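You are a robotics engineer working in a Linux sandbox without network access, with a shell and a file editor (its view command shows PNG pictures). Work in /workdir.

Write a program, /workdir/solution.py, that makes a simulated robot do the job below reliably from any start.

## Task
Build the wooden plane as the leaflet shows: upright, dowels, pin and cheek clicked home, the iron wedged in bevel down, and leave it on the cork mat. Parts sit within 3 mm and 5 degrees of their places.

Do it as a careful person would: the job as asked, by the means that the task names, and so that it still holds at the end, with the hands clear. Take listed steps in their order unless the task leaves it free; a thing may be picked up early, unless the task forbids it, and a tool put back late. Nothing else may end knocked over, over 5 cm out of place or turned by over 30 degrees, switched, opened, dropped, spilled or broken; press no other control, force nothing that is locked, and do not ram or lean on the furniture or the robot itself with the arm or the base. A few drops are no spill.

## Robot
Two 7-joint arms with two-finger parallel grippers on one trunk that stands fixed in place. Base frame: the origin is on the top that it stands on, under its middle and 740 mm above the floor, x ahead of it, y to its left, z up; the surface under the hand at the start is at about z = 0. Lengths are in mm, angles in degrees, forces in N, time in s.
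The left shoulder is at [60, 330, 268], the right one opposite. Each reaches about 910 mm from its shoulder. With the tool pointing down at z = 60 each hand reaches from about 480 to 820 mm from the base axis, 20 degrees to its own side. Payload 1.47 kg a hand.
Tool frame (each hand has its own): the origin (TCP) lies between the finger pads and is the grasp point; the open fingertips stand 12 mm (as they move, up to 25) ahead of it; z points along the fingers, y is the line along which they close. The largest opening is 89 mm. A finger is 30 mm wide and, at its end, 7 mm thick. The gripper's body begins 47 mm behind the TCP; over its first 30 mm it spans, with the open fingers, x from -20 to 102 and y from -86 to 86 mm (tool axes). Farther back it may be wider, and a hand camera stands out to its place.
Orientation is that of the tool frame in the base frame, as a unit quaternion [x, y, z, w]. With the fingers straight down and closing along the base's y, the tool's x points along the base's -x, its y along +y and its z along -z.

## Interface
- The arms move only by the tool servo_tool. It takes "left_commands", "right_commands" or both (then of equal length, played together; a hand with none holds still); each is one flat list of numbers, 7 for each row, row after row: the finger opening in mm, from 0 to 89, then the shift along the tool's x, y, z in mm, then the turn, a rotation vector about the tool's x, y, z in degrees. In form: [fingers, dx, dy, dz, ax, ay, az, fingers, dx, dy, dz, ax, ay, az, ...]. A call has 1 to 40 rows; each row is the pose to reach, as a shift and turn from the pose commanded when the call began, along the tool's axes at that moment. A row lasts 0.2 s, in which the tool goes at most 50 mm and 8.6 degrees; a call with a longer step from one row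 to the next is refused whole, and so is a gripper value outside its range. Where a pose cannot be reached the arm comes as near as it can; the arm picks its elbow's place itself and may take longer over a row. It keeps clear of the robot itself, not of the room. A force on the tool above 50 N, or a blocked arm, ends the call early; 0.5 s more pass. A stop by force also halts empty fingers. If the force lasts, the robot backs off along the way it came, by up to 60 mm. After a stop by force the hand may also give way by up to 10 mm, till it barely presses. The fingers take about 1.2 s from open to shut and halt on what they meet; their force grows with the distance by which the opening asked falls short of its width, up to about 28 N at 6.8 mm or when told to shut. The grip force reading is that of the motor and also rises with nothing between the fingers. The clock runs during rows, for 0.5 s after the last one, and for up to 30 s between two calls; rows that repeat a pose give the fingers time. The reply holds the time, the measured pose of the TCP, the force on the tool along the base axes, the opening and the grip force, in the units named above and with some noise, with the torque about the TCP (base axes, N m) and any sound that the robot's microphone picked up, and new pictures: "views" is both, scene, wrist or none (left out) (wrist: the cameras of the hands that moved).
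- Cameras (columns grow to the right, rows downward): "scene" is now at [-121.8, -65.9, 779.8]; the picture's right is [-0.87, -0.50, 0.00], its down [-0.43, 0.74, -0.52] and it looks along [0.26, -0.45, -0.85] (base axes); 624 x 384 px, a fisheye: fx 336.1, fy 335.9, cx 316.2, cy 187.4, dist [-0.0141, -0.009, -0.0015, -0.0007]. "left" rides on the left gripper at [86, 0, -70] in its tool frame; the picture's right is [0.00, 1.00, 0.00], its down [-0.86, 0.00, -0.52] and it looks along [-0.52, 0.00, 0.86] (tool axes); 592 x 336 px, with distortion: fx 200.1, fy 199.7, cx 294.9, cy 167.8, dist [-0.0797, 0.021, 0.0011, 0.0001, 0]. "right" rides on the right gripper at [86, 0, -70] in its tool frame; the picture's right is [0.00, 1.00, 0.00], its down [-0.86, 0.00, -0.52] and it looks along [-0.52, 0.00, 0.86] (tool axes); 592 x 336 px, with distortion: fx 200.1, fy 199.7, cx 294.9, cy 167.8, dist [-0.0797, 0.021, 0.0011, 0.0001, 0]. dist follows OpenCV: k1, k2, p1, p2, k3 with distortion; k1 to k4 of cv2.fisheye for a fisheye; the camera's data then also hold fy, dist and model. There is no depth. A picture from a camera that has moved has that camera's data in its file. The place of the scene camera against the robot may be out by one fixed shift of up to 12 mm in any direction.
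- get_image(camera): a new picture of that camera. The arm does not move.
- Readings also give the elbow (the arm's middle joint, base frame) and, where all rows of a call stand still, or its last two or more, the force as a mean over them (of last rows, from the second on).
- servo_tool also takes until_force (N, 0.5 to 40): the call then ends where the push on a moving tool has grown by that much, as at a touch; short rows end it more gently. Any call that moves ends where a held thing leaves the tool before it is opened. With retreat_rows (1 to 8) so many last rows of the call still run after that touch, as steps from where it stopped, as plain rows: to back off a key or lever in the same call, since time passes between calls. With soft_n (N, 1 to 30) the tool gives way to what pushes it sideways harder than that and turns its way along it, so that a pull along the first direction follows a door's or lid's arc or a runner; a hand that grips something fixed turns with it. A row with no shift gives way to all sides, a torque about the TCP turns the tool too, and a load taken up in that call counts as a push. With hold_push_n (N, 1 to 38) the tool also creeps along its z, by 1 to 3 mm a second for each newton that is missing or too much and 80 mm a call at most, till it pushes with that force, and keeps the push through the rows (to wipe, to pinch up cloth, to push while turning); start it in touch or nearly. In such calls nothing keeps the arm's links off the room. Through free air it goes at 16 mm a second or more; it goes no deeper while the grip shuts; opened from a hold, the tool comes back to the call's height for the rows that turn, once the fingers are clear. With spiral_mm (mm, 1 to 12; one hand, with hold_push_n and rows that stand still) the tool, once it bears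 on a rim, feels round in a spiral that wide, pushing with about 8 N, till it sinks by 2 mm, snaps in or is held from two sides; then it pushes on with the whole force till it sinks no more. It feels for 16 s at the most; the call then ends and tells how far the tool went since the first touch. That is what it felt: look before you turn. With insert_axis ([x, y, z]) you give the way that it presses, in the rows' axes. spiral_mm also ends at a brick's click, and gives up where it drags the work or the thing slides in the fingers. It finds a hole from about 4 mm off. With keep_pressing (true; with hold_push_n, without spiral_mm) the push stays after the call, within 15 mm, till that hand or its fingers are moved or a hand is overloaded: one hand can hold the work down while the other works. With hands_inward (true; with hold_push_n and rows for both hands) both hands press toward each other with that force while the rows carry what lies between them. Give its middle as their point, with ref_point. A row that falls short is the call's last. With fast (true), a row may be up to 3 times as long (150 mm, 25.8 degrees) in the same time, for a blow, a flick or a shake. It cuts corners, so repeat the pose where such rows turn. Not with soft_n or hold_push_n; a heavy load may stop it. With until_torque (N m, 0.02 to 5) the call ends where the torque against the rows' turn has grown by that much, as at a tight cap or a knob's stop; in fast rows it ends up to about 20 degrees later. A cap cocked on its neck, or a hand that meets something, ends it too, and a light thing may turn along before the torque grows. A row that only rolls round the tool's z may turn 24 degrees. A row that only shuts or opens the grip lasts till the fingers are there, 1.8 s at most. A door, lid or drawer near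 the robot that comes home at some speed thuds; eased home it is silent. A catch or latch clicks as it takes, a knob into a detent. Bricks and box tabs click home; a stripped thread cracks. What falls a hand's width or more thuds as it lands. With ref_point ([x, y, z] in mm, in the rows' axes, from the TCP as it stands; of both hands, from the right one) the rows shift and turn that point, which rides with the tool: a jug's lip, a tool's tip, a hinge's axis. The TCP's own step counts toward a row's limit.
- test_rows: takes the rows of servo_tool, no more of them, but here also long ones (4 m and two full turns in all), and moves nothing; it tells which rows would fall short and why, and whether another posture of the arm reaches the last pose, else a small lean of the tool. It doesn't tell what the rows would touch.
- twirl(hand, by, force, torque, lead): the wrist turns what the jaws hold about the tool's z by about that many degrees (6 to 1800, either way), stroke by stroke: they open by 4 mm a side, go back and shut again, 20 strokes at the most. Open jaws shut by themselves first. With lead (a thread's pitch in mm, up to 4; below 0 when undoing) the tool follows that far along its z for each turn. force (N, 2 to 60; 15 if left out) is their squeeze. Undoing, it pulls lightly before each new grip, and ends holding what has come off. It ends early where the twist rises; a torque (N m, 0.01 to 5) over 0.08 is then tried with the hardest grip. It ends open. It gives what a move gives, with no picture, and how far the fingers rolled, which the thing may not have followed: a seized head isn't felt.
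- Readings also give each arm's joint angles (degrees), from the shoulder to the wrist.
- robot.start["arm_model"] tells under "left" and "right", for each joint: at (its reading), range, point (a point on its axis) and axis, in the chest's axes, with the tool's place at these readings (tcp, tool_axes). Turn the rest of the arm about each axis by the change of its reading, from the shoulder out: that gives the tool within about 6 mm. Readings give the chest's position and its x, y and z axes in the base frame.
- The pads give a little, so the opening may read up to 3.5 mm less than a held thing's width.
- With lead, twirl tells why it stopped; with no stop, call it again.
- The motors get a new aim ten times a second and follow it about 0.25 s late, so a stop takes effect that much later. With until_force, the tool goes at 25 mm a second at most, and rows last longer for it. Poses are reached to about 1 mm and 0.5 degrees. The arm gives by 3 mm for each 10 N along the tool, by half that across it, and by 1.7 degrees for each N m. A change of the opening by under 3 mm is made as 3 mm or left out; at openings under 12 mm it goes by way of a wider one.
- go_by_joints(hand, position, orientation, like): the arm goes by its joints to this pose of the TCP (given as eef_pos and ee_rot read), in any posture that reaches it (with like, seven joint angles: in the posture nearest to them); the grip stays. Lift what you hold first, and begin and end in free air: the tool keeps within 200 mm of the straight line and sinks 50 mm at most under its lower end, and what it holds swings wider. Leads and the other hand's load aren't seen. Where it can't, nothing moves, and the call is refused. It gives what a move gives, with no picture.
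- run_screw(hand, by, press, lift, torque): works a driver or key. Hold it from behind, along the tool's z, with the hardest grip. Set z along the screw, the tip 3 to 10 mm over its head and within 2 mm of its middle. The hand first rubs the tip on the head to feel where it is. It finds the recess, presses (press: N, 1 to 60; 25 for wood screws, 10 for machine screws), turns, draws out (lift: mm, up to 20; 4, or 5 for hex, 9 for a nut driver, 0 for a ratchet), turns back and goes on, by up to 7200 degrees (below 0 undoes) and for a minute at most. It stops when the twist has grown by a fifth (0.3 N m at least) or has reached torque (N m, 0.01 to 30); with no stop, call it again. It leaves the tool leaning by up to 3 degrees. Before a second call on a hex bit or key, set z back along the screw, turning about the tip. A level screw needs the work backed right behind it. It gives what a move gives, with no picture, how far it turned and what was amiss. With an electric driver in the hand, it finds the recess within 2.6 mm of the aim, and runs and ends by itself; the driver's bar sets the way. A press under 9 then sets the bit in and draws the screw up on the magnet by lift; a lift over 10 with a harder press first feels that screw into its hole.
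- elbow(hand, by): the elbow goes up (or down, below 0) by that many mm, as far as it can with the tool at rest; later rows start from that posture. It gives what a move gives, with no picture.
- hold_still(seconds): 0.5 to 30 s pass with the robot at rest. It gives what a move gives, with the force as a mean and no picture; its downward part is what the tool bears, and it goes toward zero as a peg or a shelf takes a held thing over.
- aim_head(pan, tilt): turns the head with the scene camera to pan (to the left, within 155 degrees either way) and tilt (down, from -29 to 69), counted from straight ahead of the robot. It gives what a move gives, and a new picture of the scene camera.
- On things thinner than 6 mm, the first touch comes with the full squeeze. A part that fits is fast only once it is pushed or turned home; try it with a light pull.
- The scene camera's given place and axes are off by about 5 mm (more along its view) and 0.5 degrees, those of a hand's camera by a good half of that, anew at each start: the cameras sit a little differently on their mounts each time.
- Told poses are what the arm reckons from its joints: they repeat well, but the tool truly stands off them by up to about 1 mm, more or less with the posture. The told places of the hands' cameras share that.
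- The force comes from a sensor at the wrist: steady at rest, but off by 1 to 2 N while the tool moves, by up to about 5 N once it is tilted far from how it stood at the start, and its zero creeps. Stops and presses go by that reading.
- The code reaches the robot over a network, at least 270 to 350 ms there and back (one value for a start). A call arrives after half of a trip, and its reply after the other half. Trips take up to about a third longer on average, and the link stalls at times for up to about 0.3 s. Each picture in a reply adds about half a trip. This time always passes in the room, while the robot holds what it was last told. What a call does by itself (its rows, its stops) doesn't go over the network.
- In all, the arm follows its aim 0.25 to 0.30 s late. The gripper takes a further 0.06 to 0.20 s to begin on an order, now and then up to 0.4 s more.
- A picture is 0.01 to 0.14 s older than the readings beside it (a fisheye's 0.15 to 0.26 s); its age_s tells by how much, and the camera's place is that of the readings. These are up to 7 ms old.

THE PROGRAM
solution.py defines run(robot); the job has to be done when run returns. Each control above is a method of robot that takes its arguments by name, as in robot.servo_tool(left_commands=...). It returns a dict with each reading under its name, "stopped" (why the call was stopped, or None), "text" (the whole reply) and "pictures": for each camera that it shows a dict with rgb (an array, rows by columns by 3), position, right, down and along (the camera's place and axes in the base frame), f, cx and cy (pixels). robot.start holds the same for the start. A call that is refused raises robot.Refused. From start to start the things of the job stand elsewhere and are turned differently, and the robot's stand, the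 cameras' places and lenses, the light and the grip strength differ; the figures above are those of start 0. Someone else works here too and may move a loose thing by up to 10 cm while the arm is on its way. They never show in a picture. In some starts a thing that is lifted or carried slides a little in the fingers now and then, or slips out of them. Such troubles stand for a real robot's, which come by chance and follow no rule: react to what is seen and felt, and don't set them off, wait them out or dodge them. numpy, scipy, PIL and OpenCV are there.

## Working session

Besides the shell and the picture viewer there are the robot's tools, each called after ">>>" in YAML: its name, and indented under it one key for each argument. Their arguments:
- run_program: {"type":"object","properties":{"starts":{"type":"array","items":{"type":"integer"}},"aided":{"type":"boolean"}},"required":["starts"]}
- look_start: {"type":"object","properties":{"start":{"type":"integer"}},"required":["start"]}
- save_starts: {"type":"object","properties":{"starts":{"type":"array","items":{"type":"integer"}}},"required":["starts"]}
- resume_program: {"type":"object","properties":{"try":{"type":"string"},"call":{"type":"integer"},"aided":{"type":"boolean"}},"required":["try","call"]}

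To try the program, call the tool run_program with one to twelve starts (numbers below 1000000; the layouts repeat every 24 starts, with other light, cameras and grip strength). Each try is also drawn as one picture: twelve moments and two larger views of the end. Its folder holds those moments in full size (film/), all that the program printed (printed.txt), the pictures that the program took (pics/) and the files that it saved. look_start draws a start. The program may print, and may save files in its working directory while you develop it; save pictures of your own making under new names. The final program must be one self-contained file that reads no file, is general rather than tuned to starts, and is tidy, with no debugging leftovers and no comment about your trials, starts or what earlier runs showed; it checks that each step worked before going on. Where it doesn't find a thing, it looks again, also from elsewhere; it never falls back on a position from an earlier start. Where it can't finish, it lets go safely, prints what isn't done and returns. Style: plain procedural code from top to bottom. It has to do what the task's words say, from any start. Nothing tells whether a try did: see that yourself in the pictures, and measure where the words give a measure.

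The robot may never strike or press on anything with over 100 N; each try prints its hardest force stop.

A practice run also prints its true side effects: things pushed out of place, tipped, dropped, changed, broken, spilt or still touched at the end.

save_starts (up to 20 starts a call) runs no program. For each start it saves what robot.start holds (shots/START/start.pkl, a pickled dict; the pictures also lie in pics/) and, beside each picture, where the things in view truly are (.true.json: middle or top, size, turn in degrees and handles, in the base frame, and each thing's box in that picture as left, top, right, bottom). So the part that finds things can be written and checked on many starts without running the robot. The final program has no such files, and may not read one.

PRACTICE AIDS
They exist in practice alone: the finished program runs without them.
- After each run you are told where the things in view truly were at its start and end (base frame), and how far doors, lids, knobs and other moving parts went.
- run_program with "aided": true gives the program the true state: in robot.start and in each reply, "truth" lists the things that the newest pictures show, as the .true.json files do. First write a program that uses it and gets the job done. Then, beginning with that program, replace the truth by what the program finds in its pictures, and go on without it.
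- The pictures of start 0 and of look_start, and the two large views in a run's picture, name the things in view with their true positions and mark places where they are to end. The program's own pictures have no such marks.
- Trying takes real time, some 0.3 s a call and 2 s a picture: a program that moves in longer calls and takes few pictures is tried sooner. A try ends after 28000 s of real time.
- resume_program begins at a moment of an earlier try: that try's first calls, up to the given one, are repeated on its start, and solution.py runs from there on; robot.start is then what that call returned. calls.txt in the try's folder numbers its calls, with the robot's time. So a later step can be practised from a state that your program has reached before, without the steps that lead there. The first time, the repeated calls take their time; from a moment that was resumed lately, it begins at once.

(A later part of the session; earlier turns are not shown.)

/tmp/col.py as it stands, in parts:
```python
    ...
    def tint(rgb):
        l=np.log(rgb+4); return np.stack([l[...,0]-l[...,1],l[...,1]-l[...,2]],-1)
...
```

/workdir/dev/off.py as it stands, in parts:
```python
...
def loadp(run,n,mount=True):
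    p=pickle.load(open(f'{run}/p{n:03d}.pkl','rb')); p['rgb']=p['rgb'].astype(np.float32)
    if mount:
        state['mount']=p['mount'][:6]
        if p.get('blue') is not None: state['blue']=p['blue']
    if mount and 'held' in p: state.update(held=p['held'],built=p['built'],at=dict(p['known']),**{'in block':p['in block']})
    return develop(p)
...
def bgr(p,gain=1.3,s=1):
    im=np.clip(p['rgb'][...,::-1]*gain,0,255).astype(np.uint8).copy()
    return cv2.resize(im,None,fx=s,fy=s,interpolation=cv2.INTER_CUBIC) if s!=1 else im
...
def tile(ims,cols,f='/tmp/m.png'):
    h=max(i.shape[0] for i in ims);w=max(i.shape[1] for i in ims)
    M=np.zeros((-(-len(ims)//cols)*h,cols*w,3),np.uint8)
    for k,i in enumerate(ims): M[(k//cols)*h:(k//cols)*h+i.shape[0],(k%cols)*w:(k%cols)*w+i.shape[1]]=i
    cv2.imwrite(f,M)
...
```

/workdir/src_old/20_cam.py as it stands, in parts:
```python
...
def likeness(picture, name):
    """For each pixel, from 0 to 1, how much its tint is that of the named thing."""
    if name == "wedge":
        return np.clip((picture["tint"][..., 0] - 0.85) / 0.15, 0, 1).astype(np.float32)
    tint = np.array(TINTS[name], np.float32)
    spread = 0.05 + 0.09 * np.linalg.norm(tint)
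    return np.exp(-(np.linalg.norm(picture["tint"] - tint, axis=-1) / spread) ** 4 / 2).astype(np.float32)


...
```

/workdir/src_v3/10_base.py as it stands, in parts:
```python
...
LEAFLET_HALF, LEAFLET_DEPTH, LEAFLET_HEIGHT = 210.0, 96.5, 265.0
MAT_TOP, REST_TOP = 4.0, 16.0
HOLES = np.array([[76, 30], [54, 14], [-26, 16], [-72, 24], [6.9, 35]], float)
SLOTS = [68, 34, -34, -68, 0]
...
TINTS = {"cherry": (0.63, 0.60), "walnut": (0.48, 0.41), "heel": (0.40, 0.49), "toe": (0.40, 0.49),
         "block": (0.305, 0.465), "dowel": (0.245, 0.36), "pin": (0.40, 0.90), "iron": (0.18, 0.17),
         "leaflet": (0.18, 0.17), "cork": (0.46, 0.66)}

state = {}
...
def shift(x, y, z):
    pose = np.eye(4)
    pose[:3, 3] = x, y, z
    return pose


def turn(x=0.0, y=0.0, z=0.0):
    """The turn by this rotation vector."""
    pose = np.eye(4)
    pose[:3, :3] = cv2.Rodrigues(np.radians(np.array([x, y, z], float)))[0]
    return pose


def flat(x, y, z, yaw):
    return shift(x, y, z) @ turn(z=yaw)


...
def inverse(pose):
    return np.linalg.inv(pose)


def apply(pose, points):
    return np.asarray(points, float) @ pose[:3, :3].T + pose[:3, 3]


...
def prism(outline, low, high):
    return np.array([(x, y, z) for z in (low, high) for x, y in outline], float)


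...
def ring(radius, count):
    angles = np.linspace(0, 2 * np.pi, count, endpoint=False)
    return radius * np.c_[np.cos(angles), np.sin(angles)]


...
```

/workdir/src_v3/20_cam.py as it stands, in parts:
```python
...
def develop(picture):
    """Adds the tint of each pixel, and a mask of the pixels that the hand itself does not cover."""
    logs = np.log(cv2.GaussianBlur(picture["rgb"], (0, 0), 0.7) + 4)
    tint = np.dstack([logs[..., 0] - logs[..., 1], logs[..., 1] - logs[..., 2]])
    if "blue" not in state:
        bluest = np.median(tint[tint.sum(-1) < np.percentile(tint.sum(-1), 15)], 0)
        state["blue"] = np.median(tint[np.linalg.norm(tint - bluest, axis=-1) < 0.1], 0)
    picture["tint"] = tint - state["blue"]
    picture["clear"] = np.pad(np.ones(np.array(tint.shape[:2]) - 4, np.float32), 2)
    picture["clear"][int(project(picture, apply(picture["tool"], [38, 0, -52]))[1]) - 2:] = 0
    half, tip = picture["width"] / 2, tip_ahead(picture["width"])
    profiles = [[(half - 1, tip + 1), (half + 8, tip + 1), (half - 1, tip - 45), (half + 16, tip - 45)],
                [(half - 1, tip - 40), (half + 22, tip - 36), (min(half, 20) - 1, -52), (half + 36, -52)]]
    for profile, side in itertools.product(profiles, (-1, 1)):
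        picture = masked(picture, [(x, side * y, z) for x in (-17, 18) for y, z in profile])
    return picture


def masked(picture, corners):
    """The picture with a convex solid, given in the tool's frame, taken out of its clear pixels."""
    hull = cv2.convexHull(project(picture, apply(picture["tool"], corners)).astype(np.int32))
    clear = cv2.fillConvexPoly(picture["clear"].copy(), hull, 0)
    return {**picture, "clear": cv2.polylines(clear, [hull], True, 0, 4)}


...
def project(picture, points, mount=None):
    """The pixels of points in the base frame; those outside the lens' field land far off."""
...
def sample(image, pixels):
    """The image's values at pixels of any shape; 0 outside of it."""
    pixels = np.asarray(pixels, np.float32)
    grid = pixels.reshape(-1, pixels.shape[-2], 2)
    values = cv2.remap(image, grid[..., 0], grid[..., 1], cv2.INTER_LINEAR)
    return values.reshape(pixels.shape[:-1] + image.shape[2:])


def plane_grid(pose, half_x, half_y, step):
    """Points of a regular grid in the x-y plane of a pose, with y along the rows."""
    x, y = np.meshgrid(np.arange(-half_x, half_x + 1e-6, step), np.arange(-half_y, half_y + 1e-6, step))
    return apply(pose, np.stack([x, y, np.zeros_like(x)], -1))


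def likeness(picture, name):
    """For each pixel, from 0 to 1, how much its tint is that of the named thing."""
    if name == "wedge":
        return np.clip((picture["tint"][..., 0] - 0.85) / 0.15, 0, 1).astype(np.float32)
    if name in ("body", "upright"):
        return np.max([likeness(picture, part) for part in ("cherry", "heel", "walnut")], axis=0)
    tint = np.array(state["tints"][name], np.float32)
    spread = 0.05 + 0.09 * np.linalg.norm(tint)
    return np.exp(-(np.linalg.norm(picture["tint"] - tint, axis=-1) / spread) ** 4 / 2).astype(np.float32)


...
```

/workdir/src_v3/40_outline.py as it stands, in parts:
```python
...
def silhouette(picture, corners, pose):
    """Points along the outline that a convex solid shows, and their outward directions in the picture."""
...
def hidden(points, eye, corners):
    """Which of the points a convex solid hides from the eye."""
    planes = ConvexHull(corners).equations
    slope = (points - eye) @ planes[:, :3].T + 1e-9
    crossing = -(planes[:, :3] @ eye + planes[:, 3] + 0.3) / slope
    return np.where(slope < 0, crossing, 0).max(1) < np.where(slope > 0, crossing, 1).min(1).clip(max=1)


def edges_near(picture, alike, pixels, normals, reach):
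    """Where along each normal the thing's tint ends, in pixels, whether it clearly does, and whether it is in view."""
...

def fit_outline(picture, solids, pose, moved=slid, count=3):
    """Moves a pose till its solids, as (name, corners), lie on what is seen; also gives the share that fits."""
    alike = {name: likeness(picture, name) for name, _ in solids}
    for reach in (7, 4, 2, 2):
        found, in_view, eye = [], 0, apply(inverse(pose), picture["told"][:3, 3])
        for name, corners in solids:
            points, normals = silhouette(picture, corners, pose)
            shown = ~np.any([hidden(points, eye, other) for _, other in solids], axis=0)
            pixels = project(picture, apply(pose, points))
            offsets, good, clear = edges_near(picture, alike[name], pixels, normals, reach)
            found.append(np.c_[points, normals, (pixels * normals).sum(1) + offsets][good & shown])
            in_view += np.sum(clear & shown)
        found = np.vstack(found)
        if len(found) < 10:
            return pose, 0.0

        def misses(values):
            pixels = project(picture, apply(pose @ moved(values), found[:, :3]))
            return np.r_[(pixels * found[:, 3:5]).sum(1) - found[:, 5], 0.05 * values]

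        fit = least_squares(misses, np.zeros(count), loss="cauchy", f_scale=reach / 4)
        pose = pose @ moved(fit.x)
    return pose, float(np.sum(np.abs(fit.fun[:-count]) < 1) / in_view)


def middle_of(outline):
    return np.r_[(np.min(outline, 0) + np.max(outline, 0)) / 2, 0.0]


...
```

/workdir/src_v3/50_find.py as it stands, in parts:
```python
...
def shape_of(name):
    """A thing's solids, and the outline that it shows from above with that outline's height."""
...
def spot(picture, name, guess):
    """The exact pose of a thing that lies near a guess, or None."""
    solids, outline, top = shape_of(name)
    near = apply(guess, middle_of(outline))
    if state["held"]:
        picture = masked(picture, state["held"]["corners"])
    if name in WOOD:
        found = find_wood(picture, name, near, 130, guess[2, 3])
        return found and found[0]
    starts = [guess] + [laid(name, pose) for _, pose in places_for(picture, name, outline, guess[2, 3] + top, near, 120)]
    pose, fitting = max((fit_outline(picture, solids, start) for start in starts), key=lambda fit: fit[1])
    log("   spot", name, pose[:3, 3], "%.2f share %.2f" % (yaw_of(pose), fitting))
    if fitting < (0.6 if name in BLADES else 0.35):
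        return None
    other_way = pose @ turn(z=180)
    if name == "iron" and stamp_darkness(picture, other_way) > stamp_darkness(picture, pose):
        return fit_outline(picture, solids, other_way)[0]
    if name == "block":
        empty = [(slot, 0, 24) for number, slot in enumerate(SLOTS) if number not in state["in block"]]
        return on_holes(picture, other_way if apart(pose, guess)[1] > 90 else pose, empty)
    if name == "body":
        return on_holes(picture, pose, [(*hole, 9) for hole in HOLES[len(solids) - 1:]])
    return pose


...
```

```bash
cd /workdir; for r in runs/032_start{13,14,15,17,18,19,20,21}; do echo $r; awk '/==== STEP 14/{p=1} p' $r/log.txt | grep -E "feel<fit_blade|depth \[|WATCH" | tail -3 | sed -e 's/.*plane wedge/wedge/' | cut -c1-150; done
```

```text
runs/032_start13
325 feel<fit_blade {'until_force': 24} t651 [253.5, -321.9, 83.8] F [-0.6, 0.0, 5.5] w 38.2 q 27 -63 -86 169 -30 61 -98 TOUCH 
   depth [2.   0.64 1.67]
   WATCH 
runs/032_start14
341 feel<fit_blade {'until_force': 24} t692 [250.5, -321.8, 84.3] F [-0.3, 0.3, 1.3] w 38.0 q 27 -78 -91 167 -43 71 -87 TOUCH 
   depth [2.1  0.18 2.16]
   WATCH 
runs/032_start15
331 feel<fit_blade {'until_force': 24} t669 [255.5, -316.8, 84.0] F [-1.1, -2.4, 4.8] w 38.1 q 15 -33 -59 170 11 54 -130 TOUCH 
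   depth [2.37 0.64 1.67]
   WATCH 
runs/032_start17
332 feel<fit_blade {'until_force': 24} t647 [253.1, -320.1, 84.1] F [0.3, -0.7, 2.7] w 38.0 q 16 -35 -61 170 7 55 -128 TOUCH 
   depth [2.03 1.55 1.37]
   WATCH 
runs/032_start18
341 feel<fit_blade {'until_force': 24} t675 [254.3, -316.5, 86.0] F [0.1, 0.4, 0.1] w 38.1 q 11 -42 -51 174 0 52 -115 TOUCH 
   depth [6.68 0.66 1.75]
   WATCH 
runs/032_start19
330 feel<fit_blade {'until_force': 24} t676 [253.2, -320.5, 83.9] F [-1.2, 0.6, 1.5] w 38.0 q 28 -69 -89 168 -36 65 -93 TOUCH 
   depth [0.57 0.43 0.88]
   WATCH 
runs/032_start20
355 feel<fit_blade {'until_force': 24} t725 [253.5, -317.0, 83.7] F [0.0, -0.5, 4.1] w 38.1 q 29 -75 -91 167 -40 68 -89 TOUCH 
   depth [1.01 0.42 1.1 ]
   WATCH 
runs/032_start21
329 feel<fit_blade {'until_force': 24} t660 [252.5, -323.7, 83.6] F [0.5, 0.1, 1.1] w 38.2 q 28 -77 -91 167 -42 70 -88 TOUCH 
   depth [1.39 0.24 1.05]
   WATCH 
```

```bash
cd /workdir; cat dev/slides.py; python dev/slides.py 032 | cut -c1-220; python dev/slides.py 029 | cut -c1-220;  python dev/slides.py 030 | cut -c1-220
```

```text
import sys,glob,re
from collections import defaultdict
R=defaultdict(list)
names={2:'plane dowel',3:'plane dowel',4:'plane dowel',5:'plane dowel',6:'brass cross pin',7:'heel block',8:'toe block',9:'walnut plane cheek',13:'thick plane iron',14:'plane wedge'}
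for pat in sys.argv[1:]:
  for d in sorted(glob.glob('/workdir/runs/%s_*'%pat),key=lambda d:int(d.split('start')[-1])):
    step=0; out=[]; seen=set()
    for l in open(d+'/log.txt'):
        if l.startswith('==== STEP'): step=int(l.split()[2])
        if l.startswith('   WATCH') and step not in seen:
            seen.add(step); best=None
            for part in l[9:].split(' | '):
                m=re.match(r'(.*) \[(.*)\] rel \[(.*)\] yaw (\S+) tilt (\S+)',part)
                if m and m.group(1)==names[step]:
                    rel=[float(v) for v in m.group(3).split()]
                    if best is None or abs(rel[2])<abs(best[0][2]): best=(rel,m.group(5))
            out.append('%d:%s'%(step,'-' if best is None else '%.0f/%s'%(best[0][2],best[1])))
    print(d.split('/')[-1],' '.join(out))
032_start10 2:-27/0 3:-27/0 4:-28/0 5:-28/0 6:-27/0
032_start11 2:-28/0 3:-28/0 4:-28/0 5:-28/0 6:-27/0 7:-27/1
032_start13 2:-28/0 3:-27/0 4:-27/0 5:-27/0 6:-28/0 7:-26/0 8:-27/0 9:-22/0 13:-49/45 14:-34/50
032_start14 2:-28/0 3:-26/0 4:-28/0 5:-28/0 6:-27/0 7:-26/0 8:-25/0 9:-23/0 13:-49/45 14:-34/50
032_start15 2:-27/0 3:-27/0 4:-28/0 5:-26/0 6:-27/0 7:-25/0 8:-23/0 9:-23/0 13:-49/45 14:-36/52
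032_start16 2:-27/0 3:-28/0 4:-27/0 5:-27/0 6:-27/0
032_start17 2:-27/0 3:-27/0 4:-27/0 5:-28/0 6:-28/0 7:-26/0 8:-24/0 9:-22/0 13:-49/45 14:-34/50
032_start18 2:-26/0 3:-26/0 4:-26/0 5:-26/0 6:-26/0 7:-26/0 8:-28/0 9:-24/0 13:-50/45 14:-40/50
032_start19 2:-27/0 3:-27/0 4:-28/0 5:-27/0 6:-28/0 7:-25/0 8:-24/0 9:-20/0 13:-50/45 14:-33/51
032_start20 2:-27/0 3:-27/0 4:-28/0 5:-28/0 6:-28/0 7:-25/0 8:-24/0 9:-22/1 13:-49/45 14:-34/50
032_start21 2:-28/0 3:-27/0 4:-27/0 5:-28/0 6:-27/0 7:-26/0 8:-28/0 9:-19/0 13:-48/45 14:-32/50
032_start22 2:-27/0 3:-27/0 4:-26/0 5:-28/0 6:-27/0
029_start0 2:-27/0 3:-28/0 4:-27/0 5:-28/0 6:-27/0 7:-26/0 8:-24/0 9:-23/0
029_start5 2:-28/1 3:-28/0 4:-28/1 5:-29/0 6:-28/0 7:-25/0
029_start6 2:-28/0 3:-28/0 4:-28/0 5:-27/1 6:-27/0 7:-25/0 8:-25/0 9:-22/0 13:-51/45 14:-35/51
029_start7 2:-28/0 3:-27/0 4:-28/0 5:-27/0 6:-28/0 7:-26/0 8:-24/0 9:-20/0
029_start8 2:-27/0 3:-27/0 4:-28/0 5:-28/0 6:-27/0 7:-26/0 8:-26/0 9:-19/0
029_start9 2:-27/0 3:-27/0 4:-27/0 5:-27/0 6:-28/0Traceback (most recent call last):
  File "/workdir/dev/slides.py", line 14, in <module>
    if m and m.group(1)==names[step]:
                         ~~~~~^^^^^^
KeyError: 0
```

```bash
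cd /workdir; for s in 0 3 7 13 14 20; do echo "start $s"; grep -E ">>|look .*views_of" runs/037_start$s/log.txt | awk '/look/{a=a" "$2; next} {print a" ::", substr($0,1,250); a=""}'; done
```

```text
start 0
 20 21 22 :: >> drop 2 phase 8/28 at [ 293.7 -142.7  135.2] [('plane', [325.0, -122.0, 4.0], 1.0, 90)]
 23 24 25 :: >> later [('plane', [325.0, -122.0, 4.0], 1.0, 90)]
 27 28 29 :: >> drop 3 phase 18/28 at [ 259.6 -257.9  137.3] [('plane', [263.0, -277.0, 17.0], -12.0, 90), ('plane', [325.0, -122.0, 4.0], 1.0, 90)]
 30 31 32 :: >> later [('plane', [263.0, -277.0, 17.0], -12.0, 90), ('plane', [325.0, -122.0, 4.0], 1.0, 90)]
 34 35 36 :: >> drop 4 phase 18/28 at [ 270.2 -334.8  136. ] [('plane', [263.0, -277.0, 17.0], -12.0, 90), ('plane', [325.0, -122.0, 4.0], 1.0, 90), ('brass', [273.0, -359.0, 18.0], -178.0, 90)]
 37 38 39 :: >> later [('plane', [263.0, -277.0, 17.0], -12.0, 90), ('plane', [325.0, -122.0, 4.0], 1.0, 90), ('brass', [273.0, -359.0, 18.0], -178.0, 90)]
 :: >> end [('plane', [263.0, -277.0, 17.0], -12.0, 90), ('plane', [325.0, -122.0, 4.0], 1.0, 90), ('brass', [273.0, -359.0, 18.0], -178.0, 90)]
start 3
 20 21 22 :: >> drop 2 phase 23/28 at [ 246.6 -308.5   92.4] []
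 24 25 26 :: >> drop 3 phase 21/28 at [ 256.3 -261.4  110.4] [('plane', [274.0, -282.0, 17.0], -162.0, 90)]
 27 28 29 :: >> later [('plane', [274.0, -282.0, 17.0], -162.0, 90)]
 31 32 33 :: >> drop 4 phase 9/28 at [ 329.  -179.9  136.4] [('plane', [274.0, -282.0, 17.0], -162.0, 90), ('brass', [357.0, -123.0, 5.0], -102.0, 90)]
 34 35 36 :: >> later [('plane', [274.0, -282.0, 17.0], -162.0, 90), ('brass', [357.0, -123.0, 5.0], -102.0, 90)]
 :: >> end [('plane', [274.0, -282.0, 17.0], -162.0, 90), ('brass', [357.0, -123.0, 5.0], -102.0, 90)]
start 7
 20 21 22 :: >> drop 2 phase 14/28 at [ 278.6 -264.   136.1] []
 24 25 26 :: >> drop 3 phase 8/28 at [ 287.9 -104.8  137.2] []
 28 29 30 :: >> drop 4 phase 11/28 at [ 300.4 -235.1  136.6] [('brass', [306.0, -223.0, 5.0], -162.0, 90)]
 31 32 33 :: >> later [('brass', [306.0, -223.0, 5.0], -162.0, 90)]
 :: >> end [('brass', [306.0, -223.0, 5.0], -162.0, 90)]
start 13
 20 21 22 :: >> drop 2 phase 13/28 at [ 283.2 -240.4  135.9] [('plane', [321.0, -193.0, 4.0], 130.0, 90)]
 23 24 25 :: >> later [('plane', [321.0, -193.0, 4.0], 130.0, 90)]
 27 28 29 :: >> drop 3 phase 15/28 at [ 273.4 -230.9  135.4] [('plane', [282.0, -183.0, 20.0], -107.0, 50), ('plane', [321.0, -193.0, 4.0], 130.0, 90)]
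 30 31 32 :: >> later [('plane', [282.0, -183.0, 20.0], -107.0, 50), ('plane', [321.0, -193.0, 4.0], 130.0, 90)]
 34 35 36 :: >> drop 4 phase 17/28 at [ 268.7 -342.9  136.8] [('plane', [282.0, -183.0, 20.0], -107.0, 50), ('plane', [321.0, -193.0, 4.0], 130.0, 90), ('brass', [330.0, -307.0, 5.0], -87.0, 90)]
 37 38 39 :: >> later [('plane', [282.0, -183.0, 20.0], -107.0, 50), ('plane', [321.0, -193.0, 4.0], 130.0, 90), ('brass', [330.0, -307.0, 5.0], -87.0, 90)]
 :: >> end [('plane', [282.0, -183.0, 20.0], -107.0, 50), ('plane', [321.0, -193.0, 4.0], 130.0, 90), ('brass', [330.0, -307.0, 5.0], -87.0, 90)]
start 14
 20 21 22 :: >> drop 2 phase 2/28 at [262.8 -73.9 108.1] []
 24 25 26 :: >> drop 3 phase 17/28 at [ 257.7 -262.   136. ] [('plane', [178.0, -161.0, 4.0], -51.0, 90)]
 27 28 29 :: >> later [('plane', [178.0, -161.0, 4.0], -51.0, 90)]
 31 32 33 :: >> drop 4 phase 24/28 at [ 267.1 -340.3   84.4] [('plane', [178.0, -161.0, 4.0], -51.0, 90)]
 :: >> end [('plane', [178.0, -161.0, 4.0], -51.0, 90)]
start 20
 20 21 22 :: >> drop 2 phase 18/28 at [ 249.8 -303.9  136.8] [('plane', [254.0, -307.0, 17.0], -21.0, 90)]
 23 24 25 :: >> later [('plane', [254.0, -307.0, 17.0], -21.0, 90)]
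 27 28 29 :: >> drop 3 phase 19/28 at [ 256.4 -258.9  126.6] [('plane', [192.0, -257.0, 8.0], 125.0, 90), ('plane', [263.0, -310.0, 17.0], 159.0, 90)]
 30 31 :: >> later [('plane', [192.0, -257.0, 8.0], 125.0, 90), ('plane', [263.0, -310.0, 17.0], 159.0, 90)]
 32 33 34 :: >> later [('plane', [192.0, -257.0, 8.0], 125.0, 90), ('plane', [263.0, -310.0, 17.0], 159.0, 90)]
 36 37 38 :: >> drop 4 phase 24/28 at [ 268.3 -337.4   83.7] [('plane', [192.0, -257.0, 8.0], 125.0, 90), ('plane', [263.0, -310.0, 17.0], 158.0, 90)]
 :: >> end [('plane', [192.0, -257.0, 8.0], 125.0, 90), ('plane', [263.0, -310.0, 17.0], 158.0, 90)]
```

```bash
cd /workdir; cp -r src src_v4_pre; python - <<'E'
import re
f='src/40_outline.py'; s=open(f).read()
old=s[s.index('def fit_outline'):s.index('def middle_of')]
new='''def tumbled(values):
    return shift(*values[:3]) @ turn(*values[3:], 0)


def fit_outline(pictures, solids, pose, moved=slid, count=3):
    """Moves a pose till its solids, as (name, corners), lie on what is seen; also gives the share that fits."""
    tints = [{name: likeness(picture, name) for name, _ in solids} for picture in pictures]
    for reach in (7, 4, 2, 2):
        edges, in_view = [], 0
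        for (picture, alike), (name, corners) in itertools.product(zip(pictures, tints), solids):
            points, normals = silhouette(picture, corners, pose)
            eye = apply(inverse(pose), picture["told"][:3, 3])
            shown = ~np.any([hidden(points, eye, other) for _, other in solids], axis=0)
            pixels = project(picture, apply(pose, points))
            offsets, good, clear = edges_near(picture, alike[name], pixels, normals, reach)
            edges.append((picture, np.c_[points, normals, (pixels * normals).sum(1) + offsets][good & shown]))
            in_view += np.sum(clear & shown)
        if sum(len(found) for _, found in edges) < 10:
            return pose, 0.0

        def misses(values):
            gaps = [(project(picture, apply(pose @ moved(values), found[:, :3])) * found[:, 3:5]).sum(1) - found[:, 5]
                    for picture, found in edges]
            return np.r_[np.concatenate(gaps), 0.05 * values]

        fit = least_squares(misses, np.zeros(count), loss="cauchy", f_scale=reach / 4)
        pose = pose @ moved(fit.x)
    return pose, float(np.sum(np.abs(fit.fun[:-count]) < 1) / in_view)


'''
open(f,'w').write(s.replace(old,new))
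f='src/50_find.py'; s=open(f).read()
s=s.replace('fit_outline(picture,','fit_outline([picture],')
open(f,'w').write(s)
E
grep -n "fit_outline" src/*.py | cut -c1-170
cat > /tmp/t2.py <<'E'
exec(open('/workdir/dev/off.py').read())
state['tints'].update(dowel=(0.275,0.365),pin=(0.45,1.05))
def thin(picture,name):
    alike=likeness(picture,name)
    return cv2.morphologyEx(alike,cv2.MORPH_OPEN,np.ones((3,3),np.uint8))-cv2.morphologyEx(alike,cv2.MORPH_OPEN,cv2.getStructuringElement(cv2.MORPH_ELLIPSE,(17,17)))
ims=[]
for run,n,name in ((0,23,'dowel'),(0,30,'dowel'),(13,30,'dowel'),(3,34,'pin'),(7,31,'pin'),(20,30,'dowel')):
    p=loadp(f'runs/037_start{run}',n+1)
    ims+=[bgr(p),cv2.cvtColor((np.clip(thin(p,name),0,1)*p['clear']*255).astype(np.uint8),cv2.COLOR_GRAY2BGR)]
tile([cv2.resize(i,None,fx=.8,fy=.8,interpolation=cv2.INTER_AREA) for i in ims],4)
E
python /tmp/t2.py
```

```text
src/40_outline.py:51:def fit_outline(pictures, solids, pose, moved=slid, count=3):
src/50_find.py:68:    pose, fitting = max((fit_outline([picture], solids, start) for start in starts), key=lambda fit: fit[1])
src/50_find.py:74:        return fit_outline([picture], solids, other_way)[0]
src/50_find.py:151:            state["at"]["leaflet"] = fit_outline([picture], [("leaflet", np.array(board))], foot)[0]
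src/50_find.py:153:            state["at"]["mat"] = fit_outline([picture], [("cork", prism(rectangle(128, 123), 0, MAT_TOP))], mat)[0]
```

View /tmp/m.png

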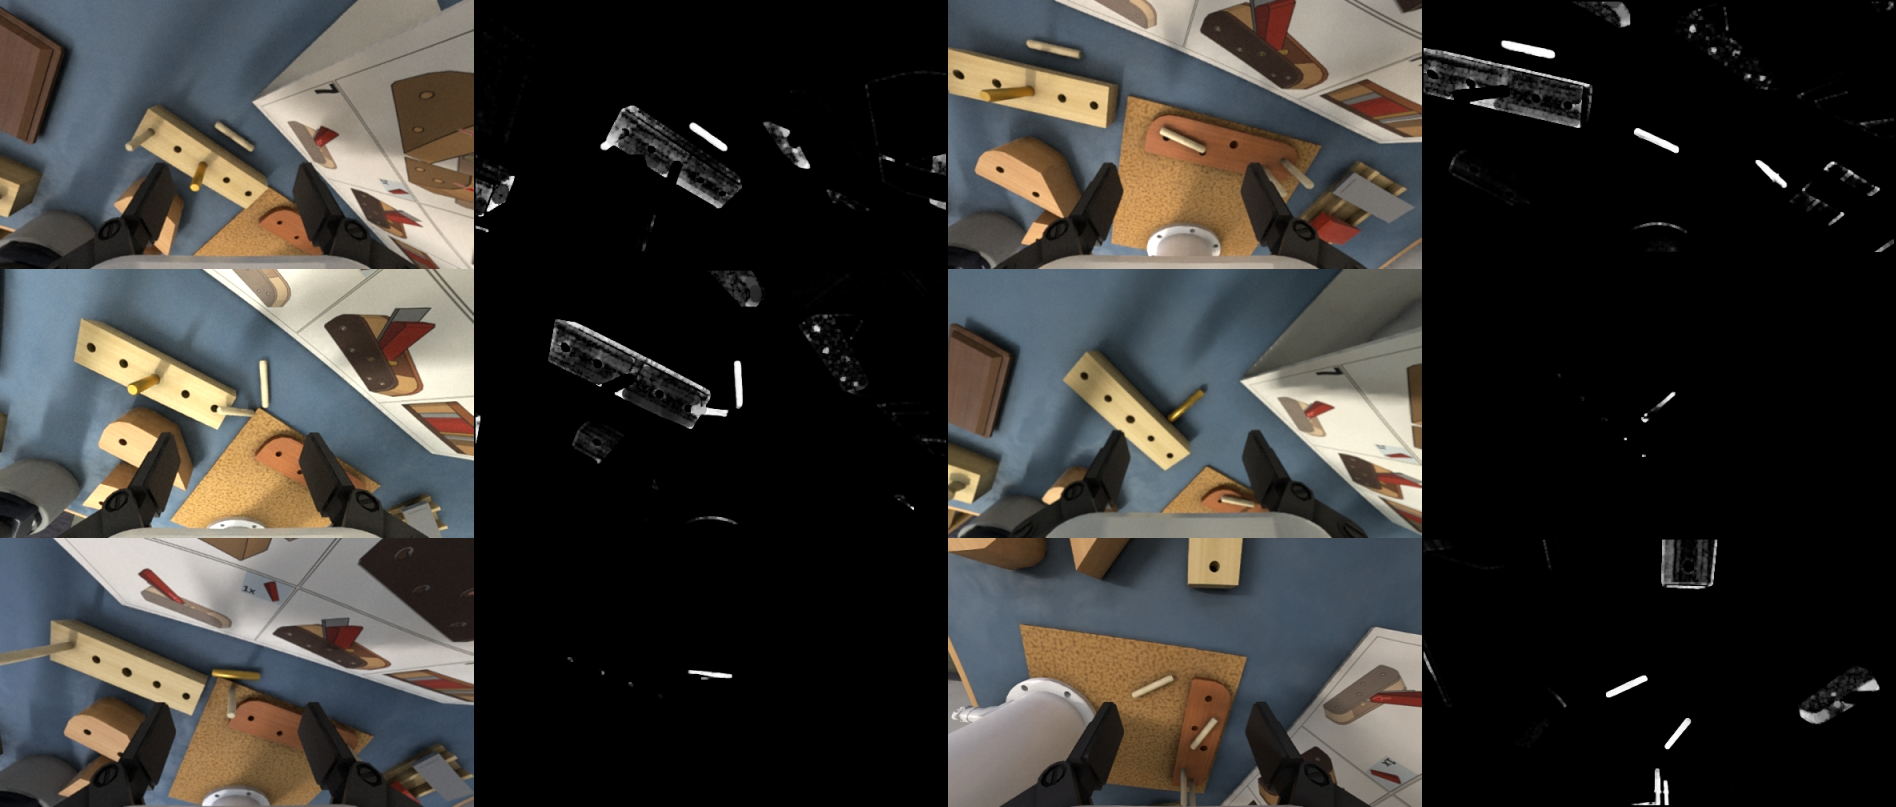

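```bash
cd /workdir; python - <<'E'
f='src/20_cam.py'; s=open(f).read()
s=s.replace('''    if name in ("body", "upright"):''','''    if name == "pin":
        return np.clip((picture["tint"] @ [-1, 1] - 0.28) / 0.12, 0, 1).astype(np.float32)
    if name in ("body", "upright"):''')
s=s.replace('tint = np.array(state["tints"][name], np.float32)','tint = np.array(TINTS[name], np.float32)')
s=s.replace('''def masked(picture, corners):
    """The picture with a convex solid, given in the tool's frame, taken out of its clear pixels."""
    hull = cv2.convexHull(project(picture, apply(picture["tool"], corners)).astype(np.int32))''','''def masked(picture, corners):
    """The picture with a convex solid taken out of its clear pixels."""
    hull = cv2.convexHull(project(picture, corners).astype(np.int32))''')
s=s.replace('''masked(picture, [(x, side * y, z) for x in (-17, 18) for y, z in profile])''','''masked(picture, apply(picture["tool"], [(x, side * y, z) for x in (-17, 18) for y, z in profile]))''')
open(f,'w').write(s)
f='src/10_base.py'; s=open(f).read()
s=s.replace('''         "block": (0.305, 0.465), "dowel": (0.245, 0.36), "pin": (0.40, 0.90), "iron": (0.18, 0.17),
         "leaflet": (0.18, 0.17), "cork": (0.46, 0.66)}''','''         "block": (0.305, 0.465), "dowel": (0.265, 0.355), "iron": (0.18, 0.17), "leaflet": (0.18, 0.17),
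         "cork": (0.46, 0.66)}''')
open(f,'w').write(s)
f='src/50_find.py'; s=open(f).read()
s=s.replace('''masked(picture, state["held"]["corners"])''','''masked(picture, apply(picture["tool"], state["held"]["corners"]))''')
open(f,'w').write(s)
E
cat > src/55_rod.py <<'E'


# ---------------------------------------------------------------- a rod that has left the fingers

def rod_solid(number):
    name, radius = ("pin", 5) if number == 4 else ("dowel", 4)
    return name, prism(ring(radius, 16), 0, ROD)


def placed_solids():
    """The body's and the block's solids in the base frame, with the rods that stand in them."""
    block = state["at"]["block"]
    return ([(name, apply(state["at"]["body"], corners)) for name, corners in state["built"]]
            + [(name, apply(block, corners)) for name, corners in shape_of("block")[0]]
            + [(name, apply(block @ shift(SLOTS[number], 0, 8), corners))
               for number in state["in block"] for name, corners in [rod_solid(number)]])


def depth_in(corners, points):
    """How deep each of the points lies in a convex solid; below 0 outside of it."""
    planes = ConvexHull(corners).equations
    return -(points @ planes[:, :3].T + planes[:, 3]).max(-1)


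def streaks(picture, name):
    """For each pixel, how much it looks like part of a thin thing of the named tint."""
    narrow, wide = (cv2.morphologyEx(likeness(picture, name), cv2.MORPH_OPEN,
                                     cv2.getStructuringElement(cv2.MORPH_ELLIPSE, (size, size))) for size in (3, 19))
    return np.clip(narrow - wide, 0, 1)


def along_axis(middle, axis):
    """The pose of a rod with this middle and axis: its origin is at the lower end and its y is level."""
    axis = axis if axis[2] >= 0 else -axis
    return (flat(*middle, np.degrees(np.arctan2(axis[1], axis[0]))) @ turn(y=np.degrees(np.arccos(min(axis[2], 1.0))))
            @ shift(0, 0, -ROD / 2))


def rod_in(pictures, number, near):
    """The pose of a loose rod that pictures from several sides show round a point, or None."""
    solid, solids = rod_solid(number), placed_solids()
    for name, corners in solids:
        if name == solid[0]:
            pictures = [masked(picture, corners) for picture in pictures]
    maps = [streaks(picture, solid[0]) for picture in pictures]

    def shown(points):
        pixels = [project(picture, points) for picture in pictures]
        clear = np.array([sample(picture["clear"], at) > 0.9 for picture, at in zip(pictures, pixels)])
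        least = np.where(clear, [sample(streak, at) for streak, at in zip(maps, pixels)], 1).min(0)
        return least * (clear.sum(0) >= 2) * (points[..., 2] > 1)

    space = np.vstack([plane_grid(shift(near[0], near[1], z), 140, 140, 2.5) for z in np.arange(4, 64, 4)])
    points = space[shown(space) > 0.5]
    points = points[np.all([depth_in(corners, points) < -2.5 for _, corners in solids], axis=0)]
    points = points[::len(points) // 1500 + 1]
    if len(points) < 10:
        return None
    axes = np.array([(turn(z=yaw) @ turn(y=tilt))[:3, 2] for tilt in range(0, 91, 10)
                     for yaw in np.linspace(0, 360, int(36 * np.sin(np.radians(tilt))) + 1, endpoint=False)])
    steps = np.linspace(-25, 25, 11)[:, None]
    scores = np.array([shown(points[:, None] + steps * axis).mean(1) for axis in axes])
    fits = []
    for _ in range(4):
        axis, point = np.unravel_index(scores.argmax(), scores.shape)
        pose, fitting = fit_outline(pictures, [solid], along_axis(points[point], axes[axis]), tumbled, 5)
        fits.append((fitting, along_axis(apply(pose, [0, 0, ROD / 2]), pose[:3, 2])))
        log("      cand", points[point], axes[axis], "%.2f %.2f" % (scores.max(), fitting))
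        scores[:, np.linalg.norm(points - points[point], axis=1) < 15] = 0
    fitting, pose = max(fits, key=lambda fit: fit[0])
    return pose if fitting > 0.4 else None
E
sed -i 's/^MAT_TOP, REST_TOP = 4.0, 16.0/MAT_TOP, REST_TOP, ROD = 4.0, 16.0, 55.0/' src/10_base.py
cat > /tmp/t3.py <<'E'
exec(open('/workdir/dev/off.py').read())
import time
V=len(sys.argv)>1
def log(*a):
    if V: print(*a)
for s in (0,3,7,13,14,20):
    run=f'runs/037_start{s}'; ns=[]; old=[]; pend=[]
    for l in open(run+'/log.txt'):
        if 'look' in l and 'views_of' in l: ns.append(int(l.split()[1]))
        if l.startswith('>> drop') or l.startswith('>> later'):
            if l.startswith('>> drop'): number=int(l.split()[2]); old+=pend; pend=[]
            if len(ns)>=2:
                P=[loadp(run,n) for n in ns]
                for o in old: state['built']=state['built']+[(o[0],apply(inverse(state['at']['body']),o[1]))]
                t0=time.time(); near=P[1]['tool'][:3,3]
                r=rod_in(P,number,near)
                T=[t for p in P for t in p['truth'] if t['name'] in('plane dowel','brass cross pin')]
                if r is None: print(s,ns,number,'NONE')
                else:
                    m=apply(r,[0,0,27.5]); t=min(T,key=lambda t:np.linalg.norm(m-t['centre']))
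                    print(s,ns,number,'mid',m,'err',m-t['centre'],'tilt %.1f/%d yaw %.0f/%d'%(np.degrees(np.arccos(r[2,2])),t['tilt'],np.degrees(np.arctan2(r[1,2],r[0,2])),t['yaw']),'%.1fs'%(time.time()-t0))
                    pend=[(rod_solid(number)[0],apply(r,rod_solid(number)[1]))]
            ns=[]
E
python /tmp/t3.py
```

```text
0 [20, 21, 22] 2 mid [ 324.73 -122.42    4.28] err [-0.27 -0.42  0.28] tilt 89.9/90 yaw 91/1 0.9s
0 [23, 24, 25] 2 mid [ 324.81 -122.83    4.31] err [-0.19 -0.83  0.31] tilt 87.4/90 yaw 90/1 0.7s
0 [27, 28, 29] 3 mid [ 262.65 -277.86   16.81] err [-0.35 -0.86 -0.19] tilt 85.4/90 yaw 77/-12 0.8s
0 [30, 31, 32] 3 mid [ 262.91 -277.15   16.78] err [-0.09 -0.15 -0.22] tilt 88.4/90 yaw 77/-12 0.8s
0 [34, 35, 36] 4 mid [ 271.43 -358.93   14.07] err [-1.57  0.07 -3.93] tilt 73.6/90 yaw -86/-178 1.0s
0 [37, 38, 39] 4 mid [ 271.74 -358.32   15.36] err [-1.26  0.68 -2.64] tilt 79.0/90 yaw -86/-178 0.7s
3 [20, 21, 22] 2 mid [ 247.99 -308.13   34.65] err [-0.01 -0.13 -1.35] tilt 0.2/0 yaw -32/-91 0.5s
3 [24, 25, 26] 3 mid [ 274.13 -282.65   17.71] err [ 0.13 -0.65  0.71] tilt 84.6/90 yaw 108/-162 0.7s
3 [27, 28, 29] 3 mid [ 274.09 -282.27   17.15] err [ 0.09 -0.27  0.15] tilt 89.8/90 yaw -71/-162 0.8s
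3 [31, 32, 33] 4 mid [ 355.26 -122.95    2.21] err [-1.74  0.05 -2.79] tilt 88.4/90 yaw -11/-102 1.1s
3 [34, 35, 36] 4 mid [ 355.39 -123.69    4.41] err [-1.61 -0.69 -0.59] tilt 85.2/90 yaw -10/-102 0.6s
7 [20, 21, 22] 2 mid [ 288.9  -226.95   30.47] err [ 0.9  -0.95 -1.53] tilt 1.0/0 yaw 119/-90 0.6s
7 [24, 25, 26] 3 mid [292.4  -60.87  13.19] err [ 16.4   -9.87 -38.81] tilt 90.0/0 yaw 89/-92 0.8s
7 [28, 29, 30] 4 mid [ 307.35 -224.02    6.71] err [ 1.35 -1.02  1.71] tilt 77.2/90 yaw 107/-162 1.1s
7 [31, 32, 33] 4 mid [ 307.11 -223.31    7.52] err [ 1.11 -0.31  2.52] tilt 79.7/90 yaw 107/-162 0.7s
13 [20, 21, 22] 2 mid [ 320.83 -193.96    4.63] err [-0.17 -0.96  0.63] tilt 89.4/90 yaw -140/130 0.7s
13 [23, 24, 25] 2 mid [ 320.47 -193.61    4.41] err [-0.53 -0.61  0.41] tilt 88.6/90 yaw 40/130 0.6s
13 [27, 28, 29] 3 mid [255.24 -90.4   36.86] err [-11.76   0.6    0.86] tilt 37.3/0 yaw -51/-85 0.8s
13 [30, 31, 32] 3 mid [ 281.58 -182.87   20.81] err [-0.42  0.13  0.81] tilt 48.1/50 yaw 95/-107 0.7s
13 [34, 35, 36] 4 mid [ 330.11 -308.52    3.33] err [ 0.11 -1.52 -1.67] tilt 86.1/90 yaw 4/-87 0.7s
13 [37, 38, 39] 4 NONE
14 [20, 21, 22] 2 mid [ 268.24 -162.13   22.39] err [ -3.76 -58.13 -13.61] tilt 88.6/0 yaw 106/-73 0.7s
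14 [24, 25, 26] 3 mid [ 177.85 -159.92    3.17] err [-0.15  1.08 -0.83] tilt 83.8/90 yaw 36/-51 0.7s
14 [27, 28, 29] 3 mid [ 176.91 -161.11    4.59] err [-1.09 -0.11  0.59] tilt 88.7/90 yaw 38/-51 0.7s
14 [31, 32, 33] 4 mid [ 268.03 -341.67   33.07] err [ 0.03 -0.67 -2.93] tilt 1.6/0 yaw 135/-90 0.5s
20 [20, 21, 22] 2 mid [ 252.68 -306.58   15.99] err [-1.32  0.42 -1.01] tilt 88.1/90 yaw 69/-21 0.7s
20 [23, 24, 25] 2 mid [ 252.82 -306.25   15.9 ] err [-1.18  0.75 -1.1 ] tilt 89.8/90 yaw -111/-21 0.7s
20 [27, 28, 29] 3 mid [ 261.69 -310.98   16.44] err [-1.31 -0.98 -0.56] tilt 84.8/90 yaw 69/159 0.8s
20 [30, 31] 3 mid [ 262.35 -311.14   15.7 ] err [-0.65 -1.14 -1.3 ] tilt 88.9/90 yaw 69/159 0.4s
20 [32, 33, 34] 3 mid [ 261.87 -310.14   15.36] err [-1.13 -0.14 -1.64] tilt 88.8/90 yaw 68/159 0.7s
20 [36, 37, 38] 4 mid [ 269.   -340.05   34.06] err [-1.   -1.05 -1.94] tilt 1.3/0 yaw 62/-30 0.5s
```

```bash
cd /workdir; cat > /tmp/t4.py <<'E'
exec(open('/workdir/dev/off.py').read())
ims=[]
for s,ns,c in ((0,(37,38,39),(273,-359,18)),(7,(31,32,33),(306,-223,5)),(13,(37,38,39),(330,-307,5)),(3,(34,35,36),(357,-123,5))):
    for n in ns:
        p=loadp(f'runs/037_start{s}',n); u,v=project(p,np.array(c,float)).astype(int)
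        def crop(im): return cv2.resize(cv2.getRectSubPix(im,(80,80),(float(u),float(v))),None,fx=3,fy=3,interpolation=cv2.INTER_NEAREST)
        ims+=[crop(bgr(p)),crop(np.clip(np.dstack([p['tint']@[-1,1]*255,p['tint']@[-1,1]*255,p['tint']@[-1,1]*255])*1.5,0,255).astype(np.uint8))]
tile(ims,6)
E
python /tmp/t4.py
```

```text
(no output)
```

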